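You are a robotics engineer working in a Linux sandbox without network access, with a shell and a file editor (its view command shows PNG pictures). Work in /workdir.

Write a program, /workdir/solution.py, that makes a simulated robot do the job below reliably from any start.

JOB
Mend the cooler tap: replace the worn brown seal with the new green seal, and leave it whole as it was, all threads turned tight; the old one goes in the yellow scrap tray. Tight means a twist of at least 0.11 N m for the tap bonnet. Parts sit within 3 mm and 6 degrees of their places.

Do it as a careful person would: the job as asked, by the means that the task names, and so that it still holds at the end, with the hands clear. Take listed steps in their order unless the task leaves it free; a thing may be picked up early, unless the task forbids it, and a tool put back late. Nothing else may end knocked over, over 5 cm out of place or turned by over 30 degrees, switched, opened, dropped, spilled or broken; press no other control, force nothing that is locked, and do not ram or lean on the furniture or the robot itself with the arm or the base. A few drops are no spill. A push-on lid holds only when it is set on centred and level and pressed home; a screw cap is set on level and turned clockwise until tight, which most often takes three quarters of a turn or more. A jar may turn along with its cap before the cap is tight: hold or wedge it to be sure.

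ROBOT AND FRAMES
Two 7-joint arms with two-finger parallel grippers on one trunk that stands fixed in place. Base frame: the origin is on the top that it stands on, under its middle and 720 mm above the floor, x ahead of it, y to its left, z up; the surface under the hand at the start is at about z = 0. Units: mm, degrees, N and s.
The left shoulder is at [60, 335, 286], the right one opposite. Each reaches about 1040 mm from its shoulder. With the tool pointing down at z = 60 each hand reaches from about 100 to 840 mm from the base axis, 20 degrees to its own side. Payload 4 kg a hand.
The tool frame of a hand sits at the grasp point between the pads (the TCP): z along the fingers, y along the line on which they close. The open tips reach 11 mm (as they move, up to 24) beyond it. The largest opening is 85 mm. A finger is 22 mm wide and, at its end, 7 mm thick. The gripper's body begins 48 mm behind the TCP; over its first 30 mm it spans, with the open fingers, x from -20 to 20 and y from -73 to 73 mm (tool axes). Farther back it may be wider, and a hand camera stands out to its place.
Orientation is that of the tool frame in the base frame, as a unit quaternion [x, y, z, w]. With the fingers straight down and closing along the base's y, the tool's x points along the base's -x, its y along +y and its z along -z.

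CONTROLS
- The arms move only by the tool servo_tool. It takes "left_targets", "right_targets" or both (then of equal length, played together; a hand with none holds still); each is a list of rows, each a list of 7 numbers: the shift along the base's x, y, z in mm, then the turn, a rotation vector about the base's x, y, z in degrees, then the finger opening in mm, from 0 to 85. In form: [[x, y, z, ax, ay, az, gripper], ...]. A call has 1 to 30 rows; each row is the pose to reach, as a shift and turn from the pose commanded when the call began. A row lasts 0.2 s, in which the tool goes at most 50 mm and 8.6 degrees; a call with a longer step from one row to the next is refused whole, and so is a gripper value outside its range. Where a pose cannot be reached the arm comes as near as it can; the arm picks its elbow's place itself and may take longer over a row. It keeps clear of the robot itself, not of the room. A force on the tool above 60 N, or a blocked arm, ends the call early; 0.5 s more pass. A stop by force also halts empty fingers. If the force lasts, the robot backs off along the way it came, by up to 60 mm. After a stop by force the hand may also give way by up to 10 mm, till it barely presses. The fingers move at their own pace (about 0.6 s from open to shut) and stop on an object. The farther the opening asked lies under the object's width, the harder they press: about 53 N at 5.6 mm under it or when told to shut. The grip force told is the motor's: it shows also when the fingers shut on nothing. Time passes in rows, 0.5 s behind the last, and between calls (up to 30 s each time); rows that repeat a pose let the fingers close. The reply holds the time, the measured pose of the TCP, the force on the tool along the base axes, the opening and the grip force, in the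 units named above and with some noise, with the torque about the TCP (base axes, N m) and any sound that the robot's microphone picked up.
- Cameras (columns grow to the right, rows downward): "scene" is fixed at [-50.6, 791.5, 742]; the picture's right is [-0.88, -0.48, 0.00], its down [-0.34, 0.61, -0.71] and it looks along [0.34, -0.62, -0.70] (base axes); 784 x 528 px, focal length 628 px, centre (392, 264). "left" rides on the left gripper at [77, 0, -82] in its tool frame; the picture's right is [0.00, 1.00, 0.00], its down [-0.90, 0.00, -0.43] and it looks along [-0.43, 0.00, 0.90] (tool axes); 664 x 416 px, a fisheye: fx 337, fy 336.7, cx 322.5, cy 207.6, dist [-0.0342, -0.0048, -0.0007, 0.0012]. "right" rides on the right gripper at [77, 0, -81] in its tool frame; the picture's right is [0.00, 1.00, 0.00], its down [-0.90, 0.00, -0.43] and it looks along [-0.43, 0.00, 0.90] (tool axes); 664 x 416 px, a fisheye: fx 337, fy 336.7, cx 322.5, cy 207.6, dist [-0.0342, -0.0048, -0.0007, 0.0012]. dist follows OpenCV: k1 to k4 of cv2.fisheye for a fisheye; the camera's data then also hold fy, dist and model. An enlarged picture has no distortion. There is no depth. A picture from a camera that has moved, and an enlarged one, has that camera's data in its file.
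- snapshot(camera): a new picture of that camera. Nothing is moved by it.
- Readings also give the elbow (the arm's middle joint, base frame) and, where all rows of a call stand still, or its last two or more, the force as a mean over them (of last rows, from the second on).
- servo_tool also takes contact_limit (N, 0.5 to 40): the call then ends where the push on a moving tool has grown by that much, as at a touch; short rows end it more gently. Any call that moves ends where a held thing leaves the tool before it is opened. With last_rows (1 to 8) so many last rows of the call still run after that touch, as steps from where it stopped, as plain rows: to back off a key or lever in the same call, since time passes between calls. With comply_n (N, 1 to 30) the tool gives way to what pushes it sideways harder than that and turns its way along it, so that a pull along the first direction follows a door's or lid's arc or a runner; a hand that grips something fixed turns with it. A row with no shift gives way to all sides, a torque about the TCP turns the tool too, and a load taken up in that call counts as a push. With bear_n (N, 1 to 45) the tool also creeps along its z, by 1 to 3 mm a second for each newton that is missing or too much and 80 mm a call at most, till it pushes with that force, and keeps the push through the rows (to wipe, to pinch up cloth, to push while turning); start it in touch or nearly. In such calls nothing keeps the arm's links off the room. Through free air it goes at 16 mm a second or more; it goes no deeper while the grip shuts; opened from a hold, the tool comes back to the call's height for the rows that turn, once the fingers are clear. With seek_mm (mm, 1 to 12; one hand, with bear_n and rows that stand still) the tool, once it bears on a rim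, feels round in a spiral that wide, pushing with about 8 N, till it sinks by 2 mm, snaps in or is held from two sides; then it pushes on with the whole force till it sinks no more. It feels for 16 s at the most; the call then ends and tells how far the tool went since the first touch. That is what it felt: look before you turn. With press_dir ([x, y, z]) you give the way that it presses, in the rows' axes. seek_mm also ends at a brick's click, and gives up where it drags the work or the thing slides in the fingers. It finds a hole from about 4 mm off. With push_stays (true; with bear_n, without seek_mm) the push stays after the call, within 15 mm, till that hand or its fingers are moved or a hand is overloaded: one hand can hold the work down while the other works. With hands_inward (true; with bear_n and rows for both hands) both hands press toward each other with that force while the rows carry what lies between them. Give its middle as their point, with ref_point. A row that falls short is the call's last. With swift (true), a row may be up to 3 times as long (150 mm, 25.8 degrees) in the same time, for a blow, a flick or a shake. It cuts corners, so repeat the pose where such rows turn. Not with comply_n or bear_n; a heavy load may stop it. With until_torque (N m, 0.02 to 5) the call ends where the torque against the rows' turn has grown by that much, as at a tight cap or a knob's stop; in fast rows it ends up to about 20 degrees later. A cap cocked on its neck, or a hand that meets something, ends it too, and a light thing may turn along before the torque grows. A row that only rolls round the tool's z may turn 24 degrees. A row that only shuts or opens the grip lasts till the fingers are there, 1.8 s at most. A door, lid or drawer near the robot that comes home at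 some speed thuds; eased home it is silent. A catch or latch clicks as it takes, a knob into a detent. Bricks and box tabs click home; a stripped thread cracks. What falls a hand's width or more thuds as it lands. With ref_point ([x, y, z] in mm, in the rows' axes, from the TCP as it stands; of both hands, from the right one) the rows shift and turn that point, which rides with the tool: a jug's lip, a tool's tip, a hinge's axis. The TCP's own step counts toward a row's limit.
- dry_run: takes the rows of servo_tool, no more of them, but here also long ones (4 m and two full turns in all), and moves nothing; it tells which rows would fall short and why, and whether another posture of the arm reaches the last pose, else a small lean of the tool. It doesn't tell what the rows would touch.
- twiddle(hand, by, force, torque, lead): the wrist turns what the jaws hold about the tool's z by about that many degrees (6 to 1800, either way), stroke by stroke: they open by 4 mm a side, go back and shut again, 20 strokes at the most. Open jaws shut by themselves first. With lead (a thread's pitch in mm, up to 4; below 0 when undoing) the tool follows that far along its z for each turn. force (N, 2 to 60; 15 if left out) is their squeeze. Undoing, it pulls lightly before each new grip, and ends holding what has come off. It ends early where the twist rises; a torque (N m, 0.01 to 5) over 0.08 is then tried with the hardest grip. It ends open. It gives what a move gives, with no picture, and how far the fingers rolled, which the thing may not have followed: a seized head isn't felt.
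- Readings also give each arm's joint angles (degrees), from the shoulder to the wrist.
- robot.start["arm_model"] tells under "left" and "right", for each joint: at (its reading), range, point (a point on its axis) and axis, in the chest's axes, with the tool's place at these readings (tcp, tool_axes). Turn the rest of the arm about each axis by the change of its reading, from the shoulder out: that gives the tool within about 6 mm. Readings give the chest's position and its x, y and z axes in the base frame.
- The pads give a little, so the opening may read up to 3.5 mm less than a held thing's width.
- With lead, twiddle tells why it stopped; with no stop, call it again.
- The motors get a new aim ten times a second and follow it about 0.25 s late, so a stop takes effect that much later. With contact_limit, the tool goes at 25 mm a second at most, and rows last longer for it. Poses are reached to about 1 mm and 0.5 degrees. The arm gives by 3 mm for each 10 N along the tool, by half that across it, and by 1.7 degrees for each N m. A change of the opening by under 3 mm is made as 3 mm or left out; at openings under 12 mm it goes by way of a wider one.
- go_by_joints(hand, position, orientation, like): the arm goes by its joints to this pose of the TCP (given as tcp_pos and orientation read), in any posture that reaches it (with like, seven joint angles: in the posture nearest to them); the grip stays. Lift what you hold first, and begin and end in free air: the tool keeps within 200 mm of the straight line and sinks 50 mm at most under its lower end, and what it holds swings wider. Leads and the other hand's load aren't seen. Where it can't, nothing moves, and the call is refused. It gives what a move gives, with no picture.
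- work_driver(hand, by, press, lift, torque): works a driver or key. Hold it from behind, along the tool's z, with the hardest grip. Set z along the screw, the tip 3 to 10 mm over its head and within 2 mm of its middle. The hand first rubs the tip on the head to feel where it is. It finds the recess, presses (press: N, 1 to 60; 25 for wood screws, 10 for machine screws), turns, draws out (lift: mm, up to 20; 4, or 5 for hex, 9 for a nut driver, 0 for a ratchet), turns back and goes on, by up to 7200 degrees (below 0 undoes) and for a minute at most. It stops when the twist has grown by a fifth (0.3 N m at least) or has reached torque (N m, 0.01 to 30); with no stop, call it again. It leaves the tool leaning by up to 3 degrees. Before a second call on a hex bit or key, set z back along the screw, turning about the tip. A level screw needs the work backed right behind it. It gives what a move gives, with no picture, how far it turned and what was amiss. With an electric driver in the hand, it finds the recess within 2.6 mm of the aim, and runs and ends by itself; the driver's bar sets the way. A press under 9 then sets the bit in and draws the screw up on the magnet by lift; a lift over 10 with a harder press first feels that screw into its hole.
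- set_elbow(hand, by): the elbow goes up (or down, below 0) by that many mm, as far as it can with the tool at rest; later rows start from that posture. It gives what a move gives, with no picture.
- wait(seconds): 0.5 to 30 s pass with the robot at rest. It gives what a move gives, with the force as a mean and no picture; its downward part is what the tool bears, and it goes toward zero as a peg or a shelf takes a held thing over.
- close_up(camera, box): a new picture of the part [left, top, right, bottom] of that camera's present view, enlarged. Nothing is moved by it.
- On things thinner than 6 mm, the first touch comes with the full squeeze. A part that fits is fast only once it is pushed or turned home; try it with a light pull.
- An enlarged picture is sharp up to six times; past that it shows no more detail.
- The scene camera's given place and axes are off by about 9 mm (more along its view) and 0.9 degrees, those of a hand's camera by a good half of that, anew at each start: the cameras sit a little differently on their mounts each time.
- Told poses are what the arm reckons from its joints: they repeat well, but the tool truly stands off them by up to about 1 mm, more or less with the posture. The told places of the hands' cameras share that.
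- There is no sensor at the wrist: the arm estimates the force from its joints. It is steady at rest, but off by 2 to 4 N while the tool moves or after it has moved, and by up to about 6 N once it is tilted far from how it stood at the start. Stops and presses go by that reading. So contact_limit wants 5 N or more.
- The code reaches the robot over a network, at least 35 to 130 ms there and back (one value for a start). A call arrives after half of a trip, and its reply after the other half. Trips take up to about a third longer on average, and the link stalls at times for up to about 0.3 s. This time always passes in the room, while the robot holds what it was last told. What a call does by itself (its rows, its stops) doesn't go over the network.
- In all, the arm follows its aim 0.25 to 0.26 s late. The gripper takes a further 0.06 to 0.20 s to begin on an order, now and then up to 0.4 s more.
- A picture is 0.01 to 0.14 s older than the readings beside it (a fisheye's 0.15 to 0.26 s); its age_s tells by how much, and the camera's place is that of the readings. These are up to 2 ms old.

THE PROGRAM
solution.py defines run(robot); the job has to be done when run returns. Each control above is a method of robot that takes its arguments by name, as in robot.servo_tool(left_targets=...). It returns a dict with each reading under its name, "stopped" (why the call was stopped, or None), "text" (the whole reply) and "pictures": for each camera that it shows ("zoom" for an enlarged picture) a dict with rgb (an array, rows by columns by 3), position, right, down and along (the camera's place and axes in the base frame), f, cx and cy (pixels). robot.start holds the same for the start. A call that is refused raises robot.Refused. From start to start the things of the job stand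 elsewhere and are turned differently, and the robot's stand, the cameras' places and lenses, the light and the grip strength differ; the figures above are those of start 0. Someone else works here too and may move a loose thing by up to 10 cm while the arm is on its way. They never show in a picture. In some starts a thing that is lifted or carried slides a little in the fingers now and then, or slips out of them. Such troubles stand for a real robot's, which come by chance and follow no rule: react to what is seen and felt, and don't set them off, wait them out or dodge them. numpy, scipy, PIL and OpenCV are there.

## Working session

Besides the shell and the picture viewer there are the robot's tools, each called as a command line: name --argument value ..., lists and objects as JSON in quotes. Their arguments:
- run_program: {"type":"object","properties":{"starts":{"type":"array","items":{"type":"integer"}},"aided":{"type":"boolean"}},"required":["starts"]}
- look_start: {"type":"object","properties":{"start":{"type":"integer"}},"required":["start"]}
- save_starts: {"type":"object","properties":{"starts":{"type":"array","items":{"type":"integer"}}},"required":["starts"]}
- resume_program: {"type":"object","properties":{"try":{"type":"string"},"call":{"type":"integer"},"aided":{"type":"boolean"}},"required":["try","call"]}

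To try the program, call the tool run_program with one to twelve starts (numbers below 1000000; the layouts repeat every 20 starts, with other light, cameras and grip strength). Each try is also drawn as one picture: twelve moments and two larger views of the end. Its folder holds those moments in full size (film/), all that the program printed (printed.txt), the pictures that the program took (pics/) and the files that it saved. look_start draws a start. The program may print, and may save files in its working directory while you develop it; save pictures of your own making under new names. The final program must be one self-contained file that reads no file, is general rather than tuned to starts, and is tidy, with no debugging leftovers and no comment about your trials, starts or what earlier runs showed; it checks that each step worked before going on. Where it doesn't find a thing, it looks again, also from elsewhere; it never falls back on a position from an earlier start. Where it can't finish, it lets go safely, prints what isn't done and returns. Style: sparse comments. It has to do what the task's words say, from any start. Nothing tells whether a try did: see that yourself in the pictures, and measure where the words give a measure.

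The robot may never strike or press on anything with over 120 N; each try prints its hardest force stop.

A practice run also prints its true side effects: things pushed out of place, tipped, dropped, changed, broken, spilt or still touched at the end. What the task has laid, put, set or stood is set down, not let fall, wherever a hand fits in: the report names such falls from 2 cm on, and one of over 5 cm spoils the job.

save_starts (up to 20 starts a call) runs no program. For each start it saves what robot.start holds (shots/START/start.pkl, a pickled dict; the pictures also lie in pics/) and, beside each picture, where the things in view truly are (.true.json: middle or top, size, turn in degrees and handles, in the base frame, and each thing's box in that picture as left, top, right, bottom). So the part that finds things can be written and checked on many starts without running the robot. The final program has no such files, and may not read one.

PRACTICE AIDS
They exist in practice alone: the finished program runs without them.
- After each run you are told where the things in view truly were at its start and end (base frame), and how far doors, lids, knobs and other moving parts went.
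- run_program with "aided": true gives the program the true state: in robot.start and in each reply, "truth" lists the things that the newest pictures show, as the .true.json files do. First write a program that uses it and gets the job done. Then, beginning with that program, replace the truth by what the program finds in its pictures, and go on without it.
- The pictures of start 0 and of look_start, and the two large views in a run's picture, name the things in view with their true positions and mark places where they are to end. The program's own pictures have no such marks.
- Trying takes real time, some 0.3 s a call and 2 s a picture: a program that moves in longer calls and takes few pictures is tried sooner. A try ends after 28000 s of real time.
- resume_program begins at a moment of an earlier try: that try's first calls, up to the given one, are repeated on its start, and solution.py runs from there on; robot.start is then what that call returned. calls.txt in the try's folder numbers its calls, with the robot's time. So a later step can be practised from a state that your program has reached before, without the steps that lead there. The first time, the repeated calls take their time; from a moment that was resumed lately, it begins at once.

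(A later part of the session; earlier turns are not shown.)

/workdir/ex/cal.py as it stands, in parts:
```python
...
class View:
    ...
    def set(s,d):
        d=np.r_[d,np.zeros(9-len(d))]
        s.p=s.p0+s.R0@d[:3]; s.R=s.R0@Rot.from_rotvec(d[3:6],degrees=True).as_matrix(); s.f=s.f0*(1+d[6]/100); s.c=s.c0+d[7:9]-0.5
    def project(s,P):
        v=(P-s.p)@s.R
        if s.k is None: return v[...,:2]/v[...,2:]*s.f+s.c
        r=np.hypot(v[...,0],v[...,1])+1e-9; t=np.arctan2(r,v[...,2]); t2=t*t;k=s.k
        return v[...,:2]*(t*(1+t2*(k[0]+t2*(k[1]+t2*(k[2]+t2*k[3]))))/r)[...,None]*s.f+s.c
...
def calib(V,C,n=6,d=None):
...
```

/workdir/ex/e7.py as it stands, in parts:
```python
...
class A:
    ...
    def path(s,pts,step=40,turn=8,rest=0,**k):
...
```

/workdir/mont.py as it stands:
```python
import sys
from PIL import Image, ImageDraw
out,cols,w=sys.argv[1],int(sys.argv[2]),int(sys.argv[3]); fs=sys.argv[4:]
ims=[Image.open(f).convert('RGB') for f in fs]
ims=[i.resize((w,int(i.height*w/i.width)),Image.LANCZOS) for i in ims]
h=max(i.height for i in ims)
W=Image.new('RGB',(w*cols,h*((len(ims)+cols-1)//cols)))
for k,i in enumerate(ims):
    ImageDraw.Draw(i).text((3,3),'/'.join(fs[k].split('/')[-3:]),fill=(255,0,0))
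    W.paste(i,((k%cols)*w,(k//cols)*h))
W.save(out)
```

```bash
cd /workdir; cat ex/cal.py; echo ------; cat ex/e7.py; echo ------; cat ex/lib2.py
```

```text
import pickle,numpy as np,cv2,time,sys
from scipy.spatial.transform import Rotation as Rot
from scipy.optimize import least_squares
np.set_printoptions(suppress=True,precision=2,linewidth=160)
class View:
    def __init__(s,pic):
        s.rgb=pic['rgb']; s.p0=np.array(pic['position'],float)
        s.R0=Rot.from_matrix(np.array([pic['right'],pic['down'],pic['along']]).T).as_matrix()
        s.f0=np.array([pic['f'],pic.get('fy',pic['f'])]); s.c0=np.array([pic['cx'],pic['cy']]); s.k=pic.get('dist') if pic.get('model')=='fisheye' else None
        s.set(np.zeros(9))
    def set(s,d):
        d=np.r_[d,np.zeros(9-len(d))]
        s.p=s.p0+s.R0@d[:3]; s.R=s.R0@Rot.from_rotvec(d[3:6],degrees=True).as_matrix(); s.f=s.f0*(1+d[6]/100); s.c=s.c0+d[7:9]-0.5
    def project(s,P):
        v=(P-s.p)@s.R
        if s.k is None: return v[...,:2]/v[...,2:]*s.f+s.c
        r=np.hypot(v[...,0],v[...,1])+1e-9; t=np.arctan2(r,v[...,2]); t2=t*t;k=s.k
        return v[...,:2]*(t*(1+t2*(k[0]+t2*(k[1]+t2*(k[2]+t2*k[3]))))/r)[...,None]*s.f+s.c
    def rays(s,uv):
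        m=(uv-s.c)/s.f
        if s.k is None: v=np.concatenate([m,np.ones_like(m[...,:1])],-1)
        else:
            r=np.hypot(m[...,0],m[...,1])+1e-9;t=r.copy();k=s.k
            for i in range(6): t2=t*t; t=r/(1+t2*(k[0]+t2*(k[1]+t2*(k[2]+t2*k[3]))))
            v=np.concatenate([m*(np.sin(t)/r)[...,None],np.cos(t)[...,None]],-1)
        return v@s.R.T
    def hit(s,uv,z=0):
        d=s.rays(uv); return s.p+d*((z-s.p[2])/d[...,2])[...,None]
def flat(v,C,half=200,res=1.0):
    g=np.arange(-half,half,res); X,Y=np.meshgrid(C[0]+g,C[1]+g); P=np.dstack([X,Y,0*X])
    uv=v.project(P).astype(np.float32)
    im=cv2.remap(v.rgb.astype(np.float32),uv[...,0],uv[...,1],cv2.INTER_LINEAR)
    L=np.log(im.mean(2)+4); ch=np.log(im+4)-L[...,None]
    ok=im.mean(2)>25; med=np.median(L[ok]); cm=np.median(ch[ok],0)
    a=cv2.GaussianBlur(L,(0,0),1.2); t=a-cv2.GaussianBlur(L,(0,0),4)
    good=ok&(np.abs(a-med)<.6)&(np.abs(t)<.09)&(np.linalg.norm(cv2.GaussianBlur(ch,(0,0),2)-cm,axis=2)<.12)
    good=cv2.erode(good.astype(np.uint8),np.ones((9,9),np.uint8))
    return t,good,P
def calib(V,C,n=6,d=None):
    d=np.zeros(n); h=18
    for S in (24,4):
        for v in V: v.set(d)
        F=[flat(v,C) for v in V]; M=[]
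        for i in range(len(V)):
            for j in range(i):
                A,B=[],[]
                for y in range(h+S,400-h-S,20):
                    for x in range(h+S,400-h-S,20):
                        if F[i][1][y-h:y+h+1,x-h:x+h+1].min()==0 or F[j][1][y-h:y+h+1,x-h:x+h+1].min()==0: continue
                        r=cv2.matchTemplate(F[j][0][y-h-S:y+h+S+1,x-h-S:x+h+S+1],F[i][0][y-h:y+h+1,x-h:x+h+1],cv2.TM_CCOEFF_NORMED)
                        _,m,_,(u,w)=cv2.minMaxLoc(r)
                        if m<.6 or not(0<u<2*S and 0<w<2*S): continue
                        du=.5*(r[w,u-1]-r[w,u+1])/(r[w,u-1]-2*m+r[w,u+1]); dw=.5*(r[w-1,u]-r[w+1,u])/(r[w-1,u]-2*m+r[w+1,u])
                        A.append(F[i][2][y,x]); B.append(F[i][2][y,x]+[u-S+du,w-S+dw,0])
                if A: M.append((i,j,V[i].project(np.array(A)),V[j].project(np.array(B))))
        def res(d):
            for v in V: v.set(d)
            return np.concatenate([(V[j].project(V[i].hit(a))-b).ravel() for i,j,a,b in M]+[(V[i].project(V[j].hit(b))-a).ravel() for i,j,a,b in M]+[d*np.array([.1,.1,.1,1,1,1,.2,.1,.1])[:n]])
        r=least_squares(res,d,loss='soft_l1',f_scale=.3); d=r.x
    res(d)
    return d,len(r.fun)//2,np.median(np.abs(r.fun))

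if __name__=='__main__':
  for s in [13,16,7,10,14,5,9,19]:
    L=[l for l in pickle.load(open(f'runs/010_start{s}/log.pkl','rb')) if l['tag']=='cal']; V=[View(l['pic']) for l in L]; C=L[2]['p']
    for idx,n in ((range(8),9),(range(8),7),(range(8),6),([0,1,2,3],6),([0,1,6,7],6),([0,1,4,6,7],6)):
        t=time.time(); d,k,e=calib([V[i] for i in idx],C,n); V[4].set(d); Rt=Rot.from_quat(L[4]['q'])
        v=View(L[4]['pic']); Q=L[4]['p']+Rt.apply([0,0,40]); uv=v.project(Q)
        print(s,list(idx)[2:],d,k,round(e,3),'axis',Rt.inv().apply(V[4].hit(uv,Q[2])-Q)[:2])
------
import numpy as np, time, pickle
from scipy.spatial.transform import Rotation as Rot
DOWN=Rot.from_quat([0,1,0,0])
def down(yaw): return Rot.from_euler('z',yaw,degrees=True)*DOWN
class Lost(Exception): pass
class A:
    def __init__(s,robot,h):
        s.r=robot; s.h=h; s.last=robot.start; s.cp=s.p; s.yaw=0; s.g=85; s.held=None; s.rel=None; s.log=[]; s.T={}
        s.note(robot.start)
    @property
    def p(s): return np.array(s.last[s.h+'_tcp_pos'],float)
    @property
    def R(s): return Rot.from_quat(s.last[s.h+'_orientation'])
    def note(s,r):
        for t in r.get('truth',[]):
            if 'centre' not in t or t['name']=='thing': continue
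            o=s.T.get(t['name']); s.T[t['name']]=t
            if t['name']==s.held:
                rel=np.r_[s.R.inv().apply(np.array(t['centre'])-s.p),t['tilt']]
                if s.rel is None: s.rel=rel
                elif np.abs(rel-s.rel).max()>1.6: print('SLID',s.last['time'],s.held,s.rel.round(1),rel.round(1),'at',s.p); s.rel=rel
            elif o and t['name']!=getattr(s,'washeld',None) and np.abs(np.array(o['centre'])-t['centre']).max()>12: print('MOVED',s.last['time'],t['name'],o['centre'],t['centre'],t['tilt'],'hand',s.p)
    def show(s,tag=''):
        l=s.last;h=s.h
        print(tag,'t',l['time'],l[h+'_tcp_pos'],'err',(s.p-s.cp).round(1),'F',l[h+'_ft_force'],'Tz',l[h+'_torque'][2],'w',l[h+'_grip_width'],l[h+'_grasp_force'],'j',np.round(l[h+'_joint angles']).astype(int),(l['stopped'] or '')[:90],l.get('heard',''))
    def path(s,pts,step=40,turn=8,rest=0,**k):
        rows=[];p0,y0=s.cp.copy(),s.yaw;p,y=p0,y0
        for q,w in pts:
            q=np.array(q,float); n=int(max(np.linalg.norm(q-p)/step,abs(w-y)/turn)-1e-6)+1
            rows+=[(p+(q-p)*i/n,y+(w-y)*i/n) for i in range(1,n+1)]; p,y=q,w
        rows+=[rows[-1]]*rest
        for i in range(0,len(rows),30):
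            ch=rows[i:i+30]
            s.last=s.r.servo_tool(**{s.h+'_targets':[[*map(float,q-s.cp),0,0,float(w-s.yaw),s.g] for q,w in ch]},**k)
            s.note(s.last)
            s.cp,s.yaw=ch[-1][0].copy(),ch[-1][1]
            if s.last['stopped']:
                s.cp[2]=s.p[2]
                import re
                m=re.search(r'row (\d+)',s.last['stopped']); w=ch[int(m.group(1))-1][1] if m else s.yaw
                s.yaw=w+((s.R*down(w).inv()).as_rotvec(degrees=True)[2] if 'until_torque' in k else 0)
                if 'as was asked' not in s.last['stopped'] and 'until_torque' not in k: print('STOP',s.last['text']); raise Lost()
                return True
    def go(s,p,yaw=None,**k): return s.path([(p,s.yaw if yaw is None else yaw)],**k)
    def z(s,z,**k): return s.go([*s.cp[:2],z],**k)
    def grip(s,g): s.g=g; s.go(s.cp)
    def snap(s,tag):
        r=s.r.snapshot(camera=s.h); s.note(r); s.c=r['pictures'][s.h]
        s.log.append(dict(tag=tag,pic=s.c,p=s.p,q=s.R.as_quat(),w=s.last[s.h+'_grip_width'],truth=dict(s.T)))
    def zoom(s,P,mm,tag):
        c=s.c; v=s.R.inv().apply(np.array(P)-s.p)-[77,0,-82]; x,y,z=v[1],v@[-.903,0,-.43],v@[-.43,0,.903]
        r=np.hypot(x,y); th=np.arctan2(r,z); u,w=c['cx']+c['f']*th*x/r,c['cy']+c['f']*th*y/r
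        h=c['f']*mm/np.linalg.norm(v); H,W=c['rgb'].shape[:2]
        box=[int(max(0,u-h)),int(max(0,w-h)),int(min(W,u+h)),int(min(H,w+h))]
        r=s.r.close_up(camera=s.h,box=box); s.note(r)
        s.log.append(dict(tag=tag,pic=r['pictures']['zoom'],box=box,p=s.p,q=s.R.as_quat(),w=s.last[s.h+'_grip_width'],truth=dict(s.T)))
def job(a):
    T=np.array([*a.T['tap bonnet']['centre'][:2],0.]); B=np.array([60,-330,0])
    bear=lambda P: np.degrees(np.arctan2(P[1]-B[1],P[0]-B[0]))
    mid=bear(T)-135
    near=lambda y,m: m+(y-m+180)%360-180
    py=near(a.T['blue tap paddle']['yaw']+90,mid)
    if abs(py-mid)>120: py=near(py+180,mid)
    Y=bear(T)-40
    for y,z in ((Y,220),(Y-90,220),(Y-180,220),(Y-180,135),(Y-90,135),(Y,135)):
        a.go(T+[0,0,z],y,rest=2,turn=23 if np.allclose(a.cp,T+[0,0,z]) else 8); a.snap('cal')
        if z<200: a.zoom(T+[0,0,100],60,'tap')
    a.show('cal')
    S=a.T['new green seal']['centre']; tr=a.T['yellow scrap tray']['centre']
    spots=[]
    for P in ([400,-200],[480,-200],[320,-200],[440,-280],[360,-280],[520,-280],[400,-360]) if T[0]>300 else ([330,-120],[330,-40],[330,40],[300,120]):
        if np.hypot(*(np.array(P)-S[:2]))>75 and np.hypot(*(np.array(P)-tr[:2]))>120: spots.append(np.array([*P,0.]))
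    def take(name,P,z,op,yaw,top):
        a.g=op; a.go([*P[:2],150],yaw)
        for i in range(3):
            a.go([*P[:2],top+32],rest=2); a.zoom([*P[:2],top-12],45,'look '+name)
            t=a.T[name]; Q=np.array(t['centre'])
            if 'paddle' in name: Q=Q+Rot.from_euler('z',t['yaw'],degrees=True).apply([0,21,0])
            if np.hypot(*(Q[:2]-P[:2]))<1.5: break
            P=Q; a.z(150); a.go([*P[:2],150])
        a.z(z); a.grip(0); a.show('grip '+name); a.held=name; a.rel=None; a.note(a.last)
    def put(P,z,op,yaw,pre=8):
        a.path([([*a.cp[:2],145],a.yaw),([*P[:2],145],yaw),([*P[:2],z+pre],yaw)],rest=2)
        if pre>8: a.zoom(a.p+[0,0,-25],40,'held '+a.held)
        a.z(z-5,step=2.5,contact_limit=6); a.show('put '+a.held)
        if a.p[2]>z+3:
            a.last=a.r.servo_tool(right_targets=[[0,0,0,0,0,0,0]]*5,bear_n=8,seek_mm=3); print(a.last['text'][-400:]); a.cp=a.p; a.show('seek')
        if op: a.washeld=a.held; a.held=None; a.grip(op); a.z(150)
    take('blue tap paddle',T,113,40,py,107); a.z(123,step=3); put(spots[0],26,40,py)
    take('tap bonnet',T,82,56,mid-140,101); a.held=None
    for i in range(5):
        a.go(a.cp+[0,0,280/120],mid+140,turn=8 if a.slow else 23.5); a.show('undo')
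        if i>=3:
            z=a.cp[2]
            if not a.z(z+6,step=2,contact_limit=7): break
            a.z(z)
        a.grip(52); a.go(a.cp,mid-140,turn=23.5); a.grip(0)
    a.held='tap bonnet'; a.rel=None
    put(spots[1],30,60,Y)
    take('tap spring',T,92,35,Y,101); put(spots[2],34,35,Y)
    take('worn brown seal',T,94,30,Y,101); put(a.T['yellow scrap tray']['centre'] if T[0]>300 else spots[3],58 if T[0]>300 else 54,30,Y)
    take('new green seal',np.array(S),54,30,Y,61); put(T,94,30,Y,32)
    take('tap spring',spots[2],34,35,Y,24); put(T,92,35,Y,48)
    take('tap bonnet',spots[1],30,60,Y,35); put(T,91,0,mid+140,45); a.held=None; a.washeld='tap bonnet'
    for i in range(6):
        hit=a.go(a.cp-[0,0,250/120],mid-110,turn=8 if a.slow else 23.5 if i<4 else 8,until_torque=0.5 if i<4 else 0.3); a.show('do'); print(a.T['tap bonnet'])
        a.grip(52); a.show('open')
        if hit and i>3: break
        a.go(a.cp,mid+140,turn=23.5); a.grip(0)
    a.z(150)
    take('blue tap paddle',spots[0],26,40,py,20); put(T,113,0,py,20)
    a.z(a.cp[2]-14,step=1.5,contact_limit=30); a.show('press'); a.z(113); a.held=None; a.grip(40); a.z(140,rest=2); a.zoom(T+[0,0,100],60,'tap')
def run(robot):
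    a=A(robot,'right'); t=time.time()
    robot.servo_tool(left_targets=[[-30*i,20*i,25*i,0,0,0,85] for i in range(1,5)])
    try:
        robot.servo_tool(right_targets=[[0,0,0.2,0,0,-23,85],[0,0,0,0,0,0,85]]); a.slow=False
    except robot.Refused as e: print(e); a.slow=True
    try: job(a)
    except Lost:
        robot.wait(seconds=3); a.snap('lost'); a.note(robot.snapshot(camera='scene')); print(a.T[a.held] if a.held else '')
    finally:
        pickle.dump(a.log,open('log.pkl','wb')); print('real',time.time()-t); print(' '*3000)
------
import numpy as np, time, pickle
from scipy.spatial.transform import Rotation as Rot
DOWN=Rot.from_quat([0,1,0,0])
def down(yaw): return Rot.from_euler('z',yaw,degrees=True)*DOWN
class Lost(Exception): pass
class A:
    def __init__(s,robot,h):
        s.r=robot; s.h=h; s.last=robot.start; s.cp=s.p; s.yaw=0; s.g=85; s.held=None; s.rel=None; s.log=[]; s.T={}
        s.note(robot.start)
    @property
    def p(s): return np.array(s.last[s.h+'_tcp_pos'],float)
    @property
    def R(s): return Rot.from_quat(s.last[s.h+'_orientation'])
    def note(s,r):
        for t in r.get('truth',[]):
            if 'centre' not in t or t['name']=='thing': continue
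            o=s.T.get(t['name']); s.T[t['name']]=t
            if t['name']==s.held:
                rel=np.r_[s.R.inv().apply(np.array(t['centre'])-s.p),t['tilt']]
                if s.rel is None: s.rel=rel
                elif np.abs(rel-s.rel).max()>1.6: print('SLID',s.last['time'],s.held,s.rel.round(1),rel.round(1),'at',s.p); s.rel=rel
            elif o and t['name']!=getattr(s,'washeld',None) and np.abs(np.array(o['centre'])-t['centre']).max()>12: print('MOVED',s.last['time'],t['name'],o['centre'],t['centre'],t['tilt'],'hand',s.p)
    def show(s,tag=''):
        l=s.last;h=s.h
        print(tag,'t',l['time'],l[h+'_tcp_pos'],'err',(s.p-s.cp).round(1),'F',l[h+'_ft_force'],'Tz',l[h+'_torque'][2],'w',l[h+'_grip_width'],l[h+'_grasp_force'],'j',np.round(l[h+'_joint angles']).astype(int),(l['stopped'] or '')[:90],l.get('heard',''))
    def path(s,pts,step=40,turn=8,rest=0,**k):
        rows=[];p0,y0=s.cp.copy(),s.yaw;p,y=p0,y0
        for q,w in pts:
            q=np.array(q,float); n=int(max(np.linalg.norm(q-p)/step,abs(w-y)/turn)-1e-6)+1
            rows+=[(p+(q-p)*i/n,y+(w-y)*i/n) for i in range(1,n+1)]; p,y=q,w
        rows+=[rows[-1]]*rest
        for i in range(0,len(rows),30):
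            ch=rows[i:i+30]
            s.last=s.r.servo_tool(**{s.h+'_targets':[[*map(float,q-s.cp),0,0,float(w-s.yaw),s.g] for q,w in ch]},**k)
            s.note(s.last)
            s.cp,s.yaw=ch[-1][0].copy(),ch[-1][1]
            if s.last['stopped']:
                s.cp[2]=s.p[2]
                import re
                m=re.search(r'row (\d+)',s.last['stopped']); w=ch[int(m.group(1))-1][1] if m else s.yaw
                s.yaw=w+((s.R*down(w).inv()).as_rotvec(degrees=True)[2] if 'until_torque' in k else 0)
                if 'as was asked' not in s.last['stopped'] and 'until_torque' not in k: print('STOP',s.last['text']); raise Lost()
                return True
    def go(s,p,yaw=None,**k): return s.path([(p,s.yaw if yaw is None else yaw)],**k)
    def z(s,z,**k): return s.go([*s.cp[:2],z],**k)
    def grip(s,g): s.g=g; s.go(s.cp)
    def snap(s,tag):
        r=s.r.snapshot(camera=s.h); s.note(r); s.c=r['pictures'][s.h]
        s.log.append(dict(tag=tag,pic=s.c,p=s.p,q=s.R.as_quat(),w=s.last[s.h+'_grip_width'],truth=dict(s.T)))
    def zoom(s,P,mm,tag):
        c=s.c; v=s.R.inv().apply(np.array(P)-s.p)-[77,0,-82]; x,y,z=v[1],v@[-.903,0,-.43],v@[-.43,0,.903]
        r=np.hypot(x,y); th=np.arctan2(r,z); u,w=c['cx']+c['f']*th*x/r,c['cy']+c['f']*th*y/r
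        h=c['f']*mm/np.linalg.norm(v); H,W=c['rgb'].shape[:2]
        box=[int(max(0,u-h)),int(max(0,w-h)),int(min(W,u+h)),int(min(H,w+h))]
        r=s.r.close_up(camera=s.h,box=box); s.note(r)
        s.log.append(dict(tag=tag,pic=r['pictures']['zoom'],box=box,p=s.p,q=s.R.as_quat(),w=s.last[s.h+'_grip_width'],truth=dict(s.T)))
```

View /workdir/start0/pics/000_scene.png

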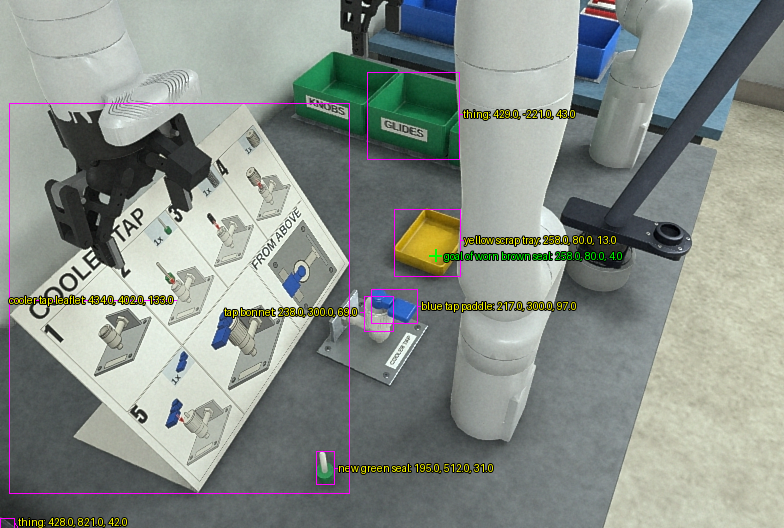

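```bash
cd /workdir; ls shots/0/pics; cat shots/0/pics/*scene*.true.json; python3 mont.py m0.png 3 660 shots/{1,2,5,7,10,14}/pics/*scene.png; python3 - <<'E'
import pickle
s=pickle.load(open('shots/0/start.pkl','rb'))
for k,v in s.items():
    if k=='pictures':
        for c,p in v.items(): print(c,{a:(b if a!='rgb' else b.shape) for a,b in p.items()})
    elif k!='text': print(k,v)
E
```

```text
000_left.json
000_left.png
000_left.true.json
000_right.json
000_right.png
000_right.true.json
000_scene.json
000_scene.png
000_scene.true.json
{"time_s": 0.0, "things": [{"name": "new green seal", "centre": [195.0, 512.0, 31.0], "size": [21.0, 21.0, 61.0], "yaw": -97.0, "tilt": 0, "foot_top_z": [0.0, 61.0], "box": [316, 451, 334, 484]}, {"name": "tap bonnet", "centre": [238.0, 300.0, 69.0], "size": [39.0, 39.0, 34.0], "yaw": -90.0, "tilt": 0, "foot_top_z": [52.0, 87.0], "box": [364, 296, 393, 331]}, {"name": "blue tap paddle", "centre": [217.0, 300.0, 97.0], "size": [30.0, 62.0, 20.0], "yaw": -90.0, "tilt": 0, "foot_top_z": [87.0, 107.0], "box": [371, 289, 417, 323]}, {"name": "yellow scrap tray inside", "top": [258.0, 80.0, 4.0], "size": [108.0, 78.0], "yaw": -90.0}, {"name": "cooler tap leaflet", "centre": [434.0, 402.0, 133.0], "size": [420.0, 193.0, 265.0], "yaw": -84.0, "tilt": 0, "foot_top_z": [0.0, 265.0], "box": [9, 103, 349, 493]}, {"name": "yellow scrap tray", "centre": [258.0, 80.0, 13.0], "size": [120.0, 90.0, 25.0], "yaw": -90.0, "tilt": 0, "foot_top_z": [0.0, 25.0], "box": [394, 209, 460, 276]}, {"name": "thing", "centre": [429.0, -221.0, 43.0], "size": [169.0, 159.0, 79.0], "yaw": 180.0, "tilt": 1, "foot_top_z": [0.0, 85.0], "box": [367, 72, 459, 159]}, {"name": "thing", "centre": [428.0, 821.0, 42.0], "size": [169.0, 162.0, 78.0], "yaw": 180.0, "tilt": 1, "foot_top_z":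 [2.0, 83.0], "box": [0, 518, 14, 528]}]}stopped None
time 0.0
left_tcp_pos [373.6, 503.2, 329.3]
left_orientation [0.001, 1.0, 0.0, 0.0]
left_ft_force [0.0, 0.0, 0.0]
left_torque [0.0, 0.0, 0.0]
left_grip_width 85.3
left_grasp_force 0.0
left_joint angles [0.9, 7.1, 34.6, 95.8, -4.1, 78.4, -145.7]
left_elbow [115.8, 336.0, 703.1]
right_tcp_pos [372.1, 56.9, 335.1]
right_orientation [0.001, 1.0, 0.001, 0.0]
right_ft_force [0.0, 0.0, 0.0]
right_torque [0.0, 0.0, 0.0]
right_grip_width 85.3
right_grasp_force 0.0
right_joint angles [51.8, 25.8, 1.4, 67.9, -0.6, 86.3, 129.5]
right_elbow [177.0, -189.9, 665.1]
chest position [0.0, -0.2, 285.7]
chest axes [[1.0, -0.0004, 0.0], [0.0004, 1.0, 0.0], [0.0, 0.0, 1.0]]
scene {'position': array([-50.6, 791.5, 742. ]), 'right': array([-0.8756, -0.4831,  0.    ]), 'down': array([-0.3386,  0.6137, -0.7133]), 'along': array([ 0.3446, -0.6245, -0.7009]), 'f': 627.5, 'cx': 392.0, 'cy': 264.0, 'age_s': 0.034, 'rgb': (528, 784, 3)}
right {'position': array([294.8,  56.6, 417.7]), 'right': array([1.5e-03, 1.0e+00, 2.0e-04]), 'down': array([ 0.9024, -0.0015,  0.4307]), 'along': array([ 4.307e-01, -4.000e-04, -9.024e-01]), 'f': 337.0, 'cx': 322.5, 'cy': 207.6, 'fy': 336.7, 'dist': array([-0.0342, -0.0048, -0.0007,  0.0012]), 'model': 'fisheye', 'age_s': 0.197, 'rgb': (416, 664, 3)}
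left {'position': array([296.4, 503.5, 411.6]), 'right': array([ 1.2e-03,  1.0e+00, -8.0e-04]), 'down': array([ 9.033e-01, -8.000e-04,  4.291e-01]), 'along': array([ 0.4291, -0.0013, -0.9033]), 'f': 337.0, 'cx': 322.5, 'cy': 207.6, 'fy': 336.7, 'dist': array([-0.0342, -0.0048, -0.0007,  0.0012]), 'model': 'fisheye', 'age_s': 0.205, 'rgb': (416, 664, 3)}
arm_model {'left': {'at': [0.89, 7.08, 34.57, 95.85, -4.07, 78.38, -145.68], 'range': [[-175.0, 175.0], [-126.0, 126.0], [-175.0, 175.0], [2.0, 145.0], [-175.0, 175.0], [-117.0, 117.0], [-175.0, 175.0]], 'point': [[60.0, 330.0, -128.3], [60.1, 335.4, 0.0], [86.1, 341.3, 208.8], [115.5, 335.6, 417.1], [287.7, 445.4, 374.6], [373.5, 503.7, 353.2], [373.5, 503.5, 185.7]], 'axis': [[0.0, 0.0, -1.0], [0.0156, 0.9999, 0.0], [0.1232, -0.0019, 0.9924], [-0.5501, 0.8322, 0.0699], [0.8091, 0.5519, -0.202], [-0.5634, 0.8262, 0.0004], [-0.0007, 0.0, -1.0]], 'slides': [False, False, False, False, False, False, False], 'tcp': [373.4, 503.5, 43.7], 'tool_axes': [[-1.0, 0.0005, 0.0007], [0.0005, 1.0, 0.0], [-0.0007, 0.0, -1.0]]}, 'right': {'at': [51.79, 25.76, 1.43, 67.89, -0.62, 86.28, 129.49], 'range': [[-175.0, 175.0], [-126.0, 126.0], [-175.0, 175.0], [2.0, 145.0], [-175.0, 175.0], [-117.0, 117.0], [-175.0, 175.0]], 'point': [[60.0, -330.0, -128.3], [64.2, -333.3, 0.0], [125.8, -265.4, 189.5], [177.4, -189.5, 378.9], [304.9, -25.0, 365.6], [372.1, 56.6, 358.8], [372.1, 56.9, 191.4]], 'axis': [[0.0, 0.0, 1.0], [-0.7858, 0.6185, 0.0], [-0.2688, -0.3415, -0.9006], [-0.7717, 0.6359, -0.0108], [-0.6352, -0.7697, 0.0636], [-0.7713, 0.6365, 0.0], [-0.0008, -0.0009, 1.0]], 'slides': [False, False, False, False, False, False, False], 'tcp': [372.2, 57.0, 49.3], 'tool_axes': [[-1.0, 0.0007, -0.0008], [0.0007, 1.0, 0.0009], [0.0008, 0.0009, -1.0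]]}}
```

View /workdir/m0.png

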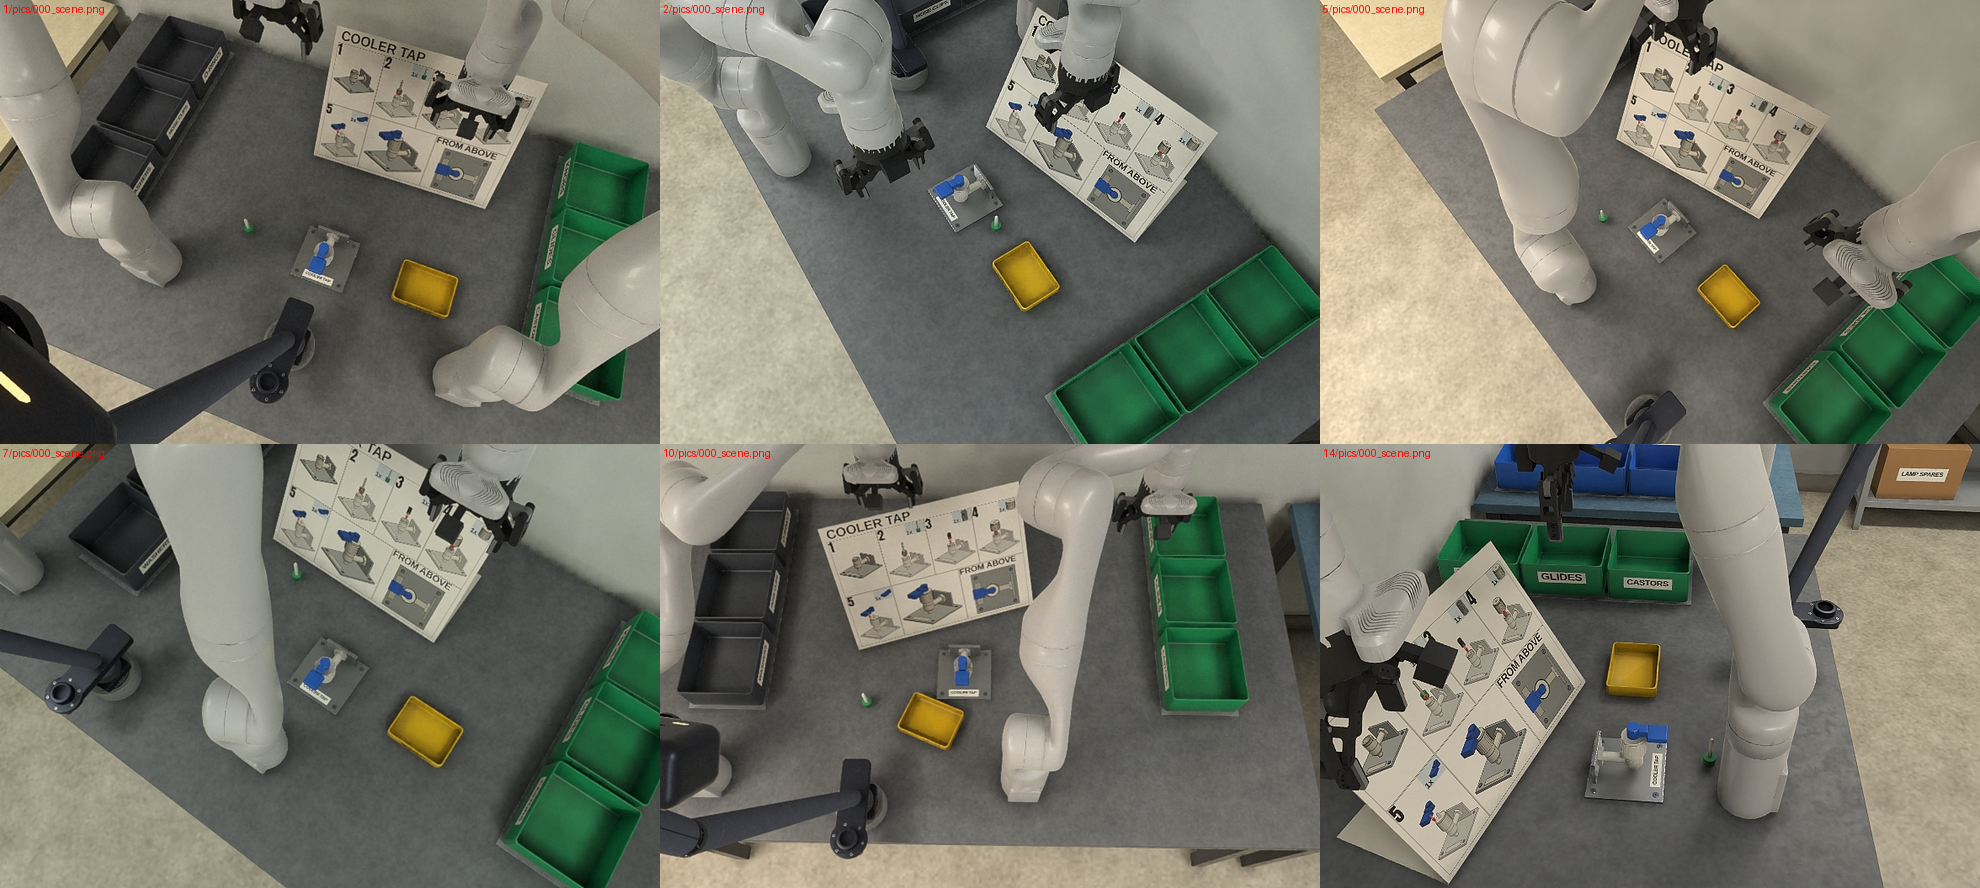

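```bash
cd /workdir; python3 - <<'E'
import pickle,cv2,numpy as np
ims=[]
for s in (2,16):
    L=pickle.load(open(f'runs/009_start{s}/log.pkl','rb'))
    print([(l['tag'],l['pic']['rgb'].shape[:2]) for l in L])
    L=[l for l in L if l['tag']!='cal']
    row=[]
    for l in L[2:]:
        im=cv2.resize(l['pic']['rgb'],(330,330),interpolation=cv2.INTER_AREA)[...,::-1].copy()
        cv2.putText(im,l['tag'],(3,14),0,.5,(0,0,255),1); row.append(im)
    ims+=row
while len(ims)%6: ims.append(ims[0]*0)
cv2.imwrite('m0.png',np.vstack([np.hstack(ims[i:i+6]) for i in range(0,len(ims),6)]))
E
```

```text
[('cal', (416, 664)), ('cal', (416, 664)), ('cal', (416, 664)), ('cal', (416, 664)), ('tap', (664, 664)), ('cal', (416, 664)), ('tap', (664, 664)), ('cal', (416, 664)), ('tap', (664, 664)), ('look blue tap paddle', (664, 664)), ('look tap bonnet', (664, 664)), ('look tap spring', (664, 664)), ('look worn brown seal', (664, 664)), ('look new green seal', (664, 664)), ('held new green seal', (664, 664)), ('look tap spring', (664, 664)), ('held tap spring', (664, 664)), ('look tap bonnet', (664, 664)), ('held tap bonnet', (664, 664)), ('look blue tap paddle', (664, 664)), ('held blue tap paddle', (664, 664)), ('tap', (664, 664))]
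[('cal', (416, 664)), ('cal', (416, 664)), ('cal', (416, 664)), ('cal', (416, 664)), ('tap', (664, 664)), ('cal', (416, 664)), ('tap', (664, 664)), ('cal', (416, 664)), ('tap', (664, 664)), ('look blue tap paddle', (664, 664)), ('look tap bonnet', (664, 664)), ('look tap spring', (664, 664)), ('look worn brown seal', (664, 664)), ('look new green seal', (664, 664)), ('held new green seal', (664, 664)), ('look tap spring', (664, 664)), ('look tap spring', (664, 664)), ('lost', (416, 664))]
```

View /workdir/m0.png

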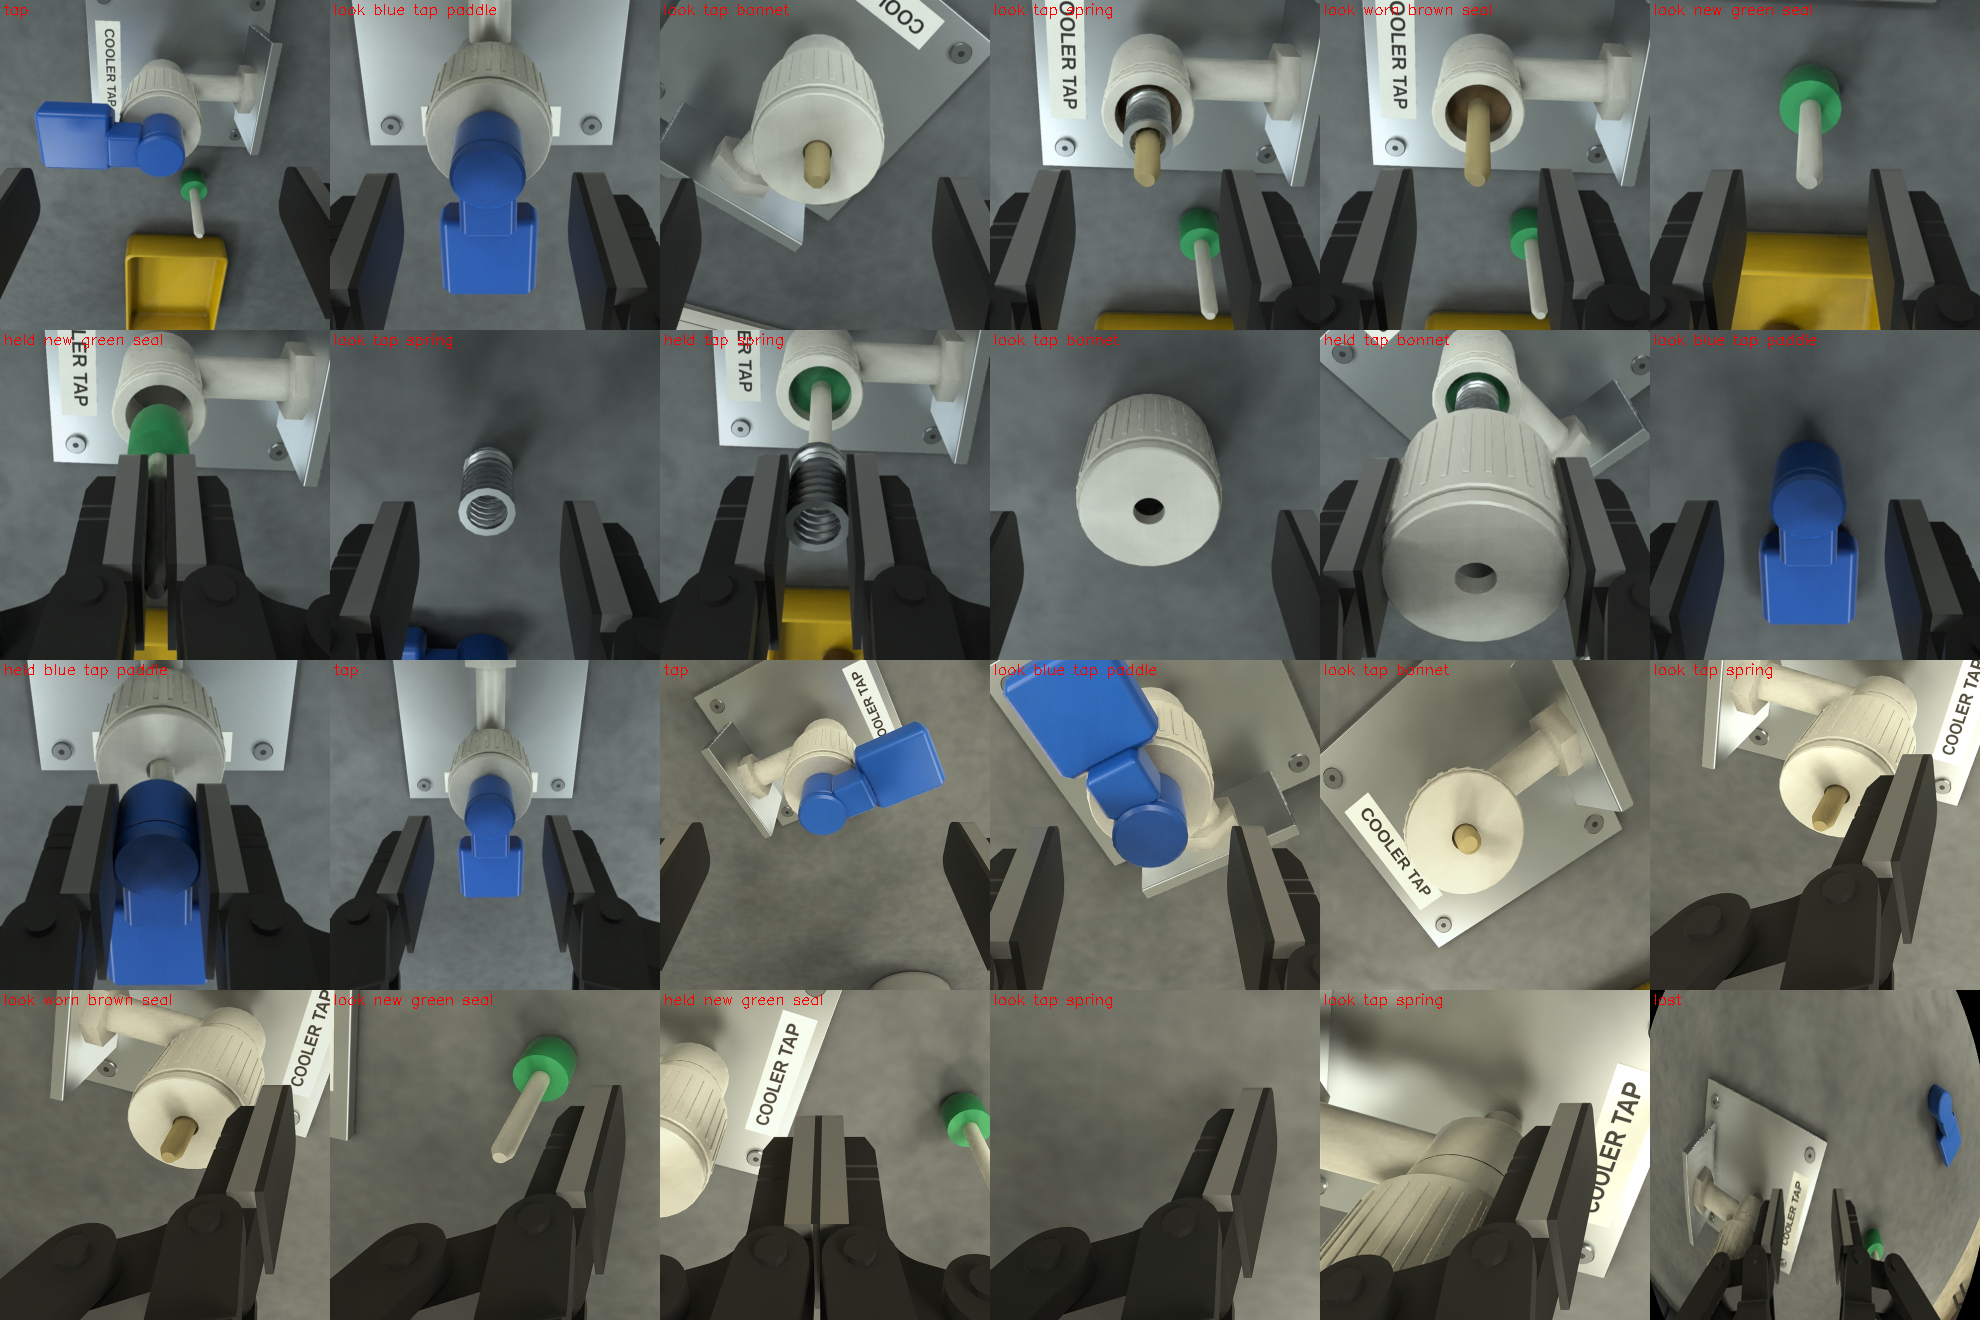

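```bash
cd /workdir; python3 - <<'E'
import pickle,json,numpy as np
np.set_printoptions(suppress=True,precision=0,linewidth=200)
for s in range(20):
    S=pickle.load(open(f'shots/{s}/start.pkl','rb')); T={t['name']:t for t in json.load(open(f'shots/{s}/pics/000_scene.true.json'))['things']}
    L=T['cooler tap leaflet']; a=np.radians(L['yaw']); u=np.array([np.cos(a),np.sin(a)]); n=np.array([-u[1],u[0]])
    def loc(k): d=np.array(T[k]['centre'][:2])-L['centre'][:2]; return np.array([d@u,d@n])
    print(s,'L',np.array(S['left_tcp_pos']),np.array(S['left_joint angles']),'R',np.array(S['right_tcp_pos']),np.array(S['right_joint angles']),'leaf',L['yaw'],L['size'][0],loc('tap bonnet'),loc('new green seal'),loc('yellow scrap tray'))
E
cat > ex/rect.py <<'E'
import sys; sys.path.insert(0,'ex')
from cal import *
s=int(sys.argv[1])
L=pickle.load(open(f'runs/010_start{s}/log.pkl','rb')); C=[l for l in L if l['tag']=='cal']; V=[View(l['pic']) for l in C]
d,k,e=calib(V,C[2]['p'],6); print(d,k,e)
T=np.array(C[-1]['truth']['tap bonnet']['centre'],float); print(T,C[-1]['truth']['blue tap paddle'])
ims=[]
for l in L:
    if l['tag']!='tap': continue
    v=View(l['pic']); v.set(d); print(l['p'],v.p)
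    for z in (4,97):
        h=90 if z<50 else 60
        g=np.linspace(-h,h,600); X,Y=np.meshgrid(T[0]+g,T[1]-g); uv=v.project(np.dstack([X,Y,0*X+z])).astype(np.float32)
        im=cv2.remap(v.rgb,uv[...,0],uv[...,1],cv2.INTER_LINEAR)[...,::-1].copy()
        for t in range(-h,h+1,10):
            q=int(round((t+h)/(2*h)*599)); cv2.line(im,(q,0),(q,599),(0,0,255) if t==0 else (0,200,200),1); cv2.line(im,(0,q),(599,q),(0,0,255) if t==0 else (0,200,200),1)
        ims.append(im)
cv2.imwrite('m0.png',np.vstack([np.hstack(ims[0:6:2]),np.hstack(ims[1:6:2])]))
E
python3 ex/rect.py 16
```

```text
0 L [374. 503. 329.] [   1.    7.   35.   96.   -4.   78. -146.] R [372.  57. 335.] [ 52.  26.   1.  68.  -1.  86. 130.] leaf -84.0 420.0 [  81. -206.] [-134. -226.] [ 302. -209.]
1 L [426. 172. 350.] [-19.  21. -61.  84.  18.  86. 138.] R [ 429. -166.  279.] [ -8.  20. -44.  93.  14.  72. 142.] leaf -89.0 420.0 [ -93. -342.] [-276. -328.] [ 127. -326.]
2 L [445. 116. 326.] [  7.  21. -32.  80.  11.  82. 141.] R [ 411. -205.  378.] [-32.  21. -74.  83.  20.  91. 139.] leaf 16.0 420.0 [-129. -266.] [ -31. -264.] [  88. -307.]
3 L [440. 136. 285.] [  6.  20. -30.  89.  10.  74. 143.] R [ 455. -298.  281.] [-45.  40. -87.  94.  40.  85. 134.] leaf -15.0 420.0 [  -9. -287.] [-200. -252.] [ 198. -211.]
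4 L [440. 632. 318.] [ -27.   25.   19.   74.   -8.   83. -135.] R [374.  44. 332.] [ 52.  24.   4.  70.  -2.  85. 132.] leaf -94.0 420.0 [ 111. -191.] [ -37. -277.] [ 329. -155.]
5 L [434. 452. 386.] [   4.   11.   28.   81.   -5.   90. -156.] R [376.  22. 355.] [ 49.  22.   1.  70.  -0.  88. 132.] leaf -72.0 420.0 [  18. -256.] [-116. -299.] [ 233. -305.]
6 L [410. 475. 280.] [   5.   12.   34.  100.   -7.   70. -149.] R [372.  54. 277.] [ 48.  27.  -4.  77.   2.  76. 128.] leaf -93.0 420.0 [  52. -277.] [  16. -160.] [ 270. -245.]
7 L [543. -12. 290.] [ 30.  42. -12.  49.   8.  90. 140.] R [ 433. -453.  384.] [  27.   15.   61.   82.  -13.   91. -147.] leaf -91.0 420.0 [  75. -290.] [-111. -140.] [ 295. -266.]
8 L [337. 468. 372.] [ -21.   -1.    6.   95.    0.   86. -153.] R [376.  13. 332.] [ 46.  22.  -1.  75.   0.  84. 132.] leaf -106.0 420.0 [ 144. -259.] [ 278. -418.] [ 350. -179.]
9 L [439. 138. 296.] [  2.  20. -35.  88.  12.  76. 142.] R [ 431. -164.  287.] [ -7.  20. -43.  92.  14.  74. 142.] leaf -93.0 420.0 [ -94. -343.] [-289. -346.] [ 124. -312.]
[ 2.09 -0.23  9.   -0.52 -0.16  0.19] 4081 0.2227677669152115
[350. -62.  69.] {'name': 'blue tap paddle', 'centre': [350.0, -83.0, 97.0], 'size': [30.0, 62.0, 20.0], 'yaw': 0.0, 'tilt': 0, 'foot_top_z': [87.0, 107.0]}
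[350.2 -62.2 140.3] [301.64  -6.51 214.19]
[ 305.6 -103.   139.8] [257.14 -47.01 213.69]
[349.4 -62.1 140. ] [ 293.96 -110.26  213.98]
[350.4 -62.2 139.6] [405.03 -13.64 213.98]
[349.4 -61.6 140.1] [300.85  -6.   214.3 ]
[350.5 -61.9 140.3] [ 294.76 -109.5   214.76]Traceback (most recent call last):
  File "<stdin>", line 7, in <module>
  File "<stdin>", line 6, in loc
KeyError: 'yellow scrap tray'
```

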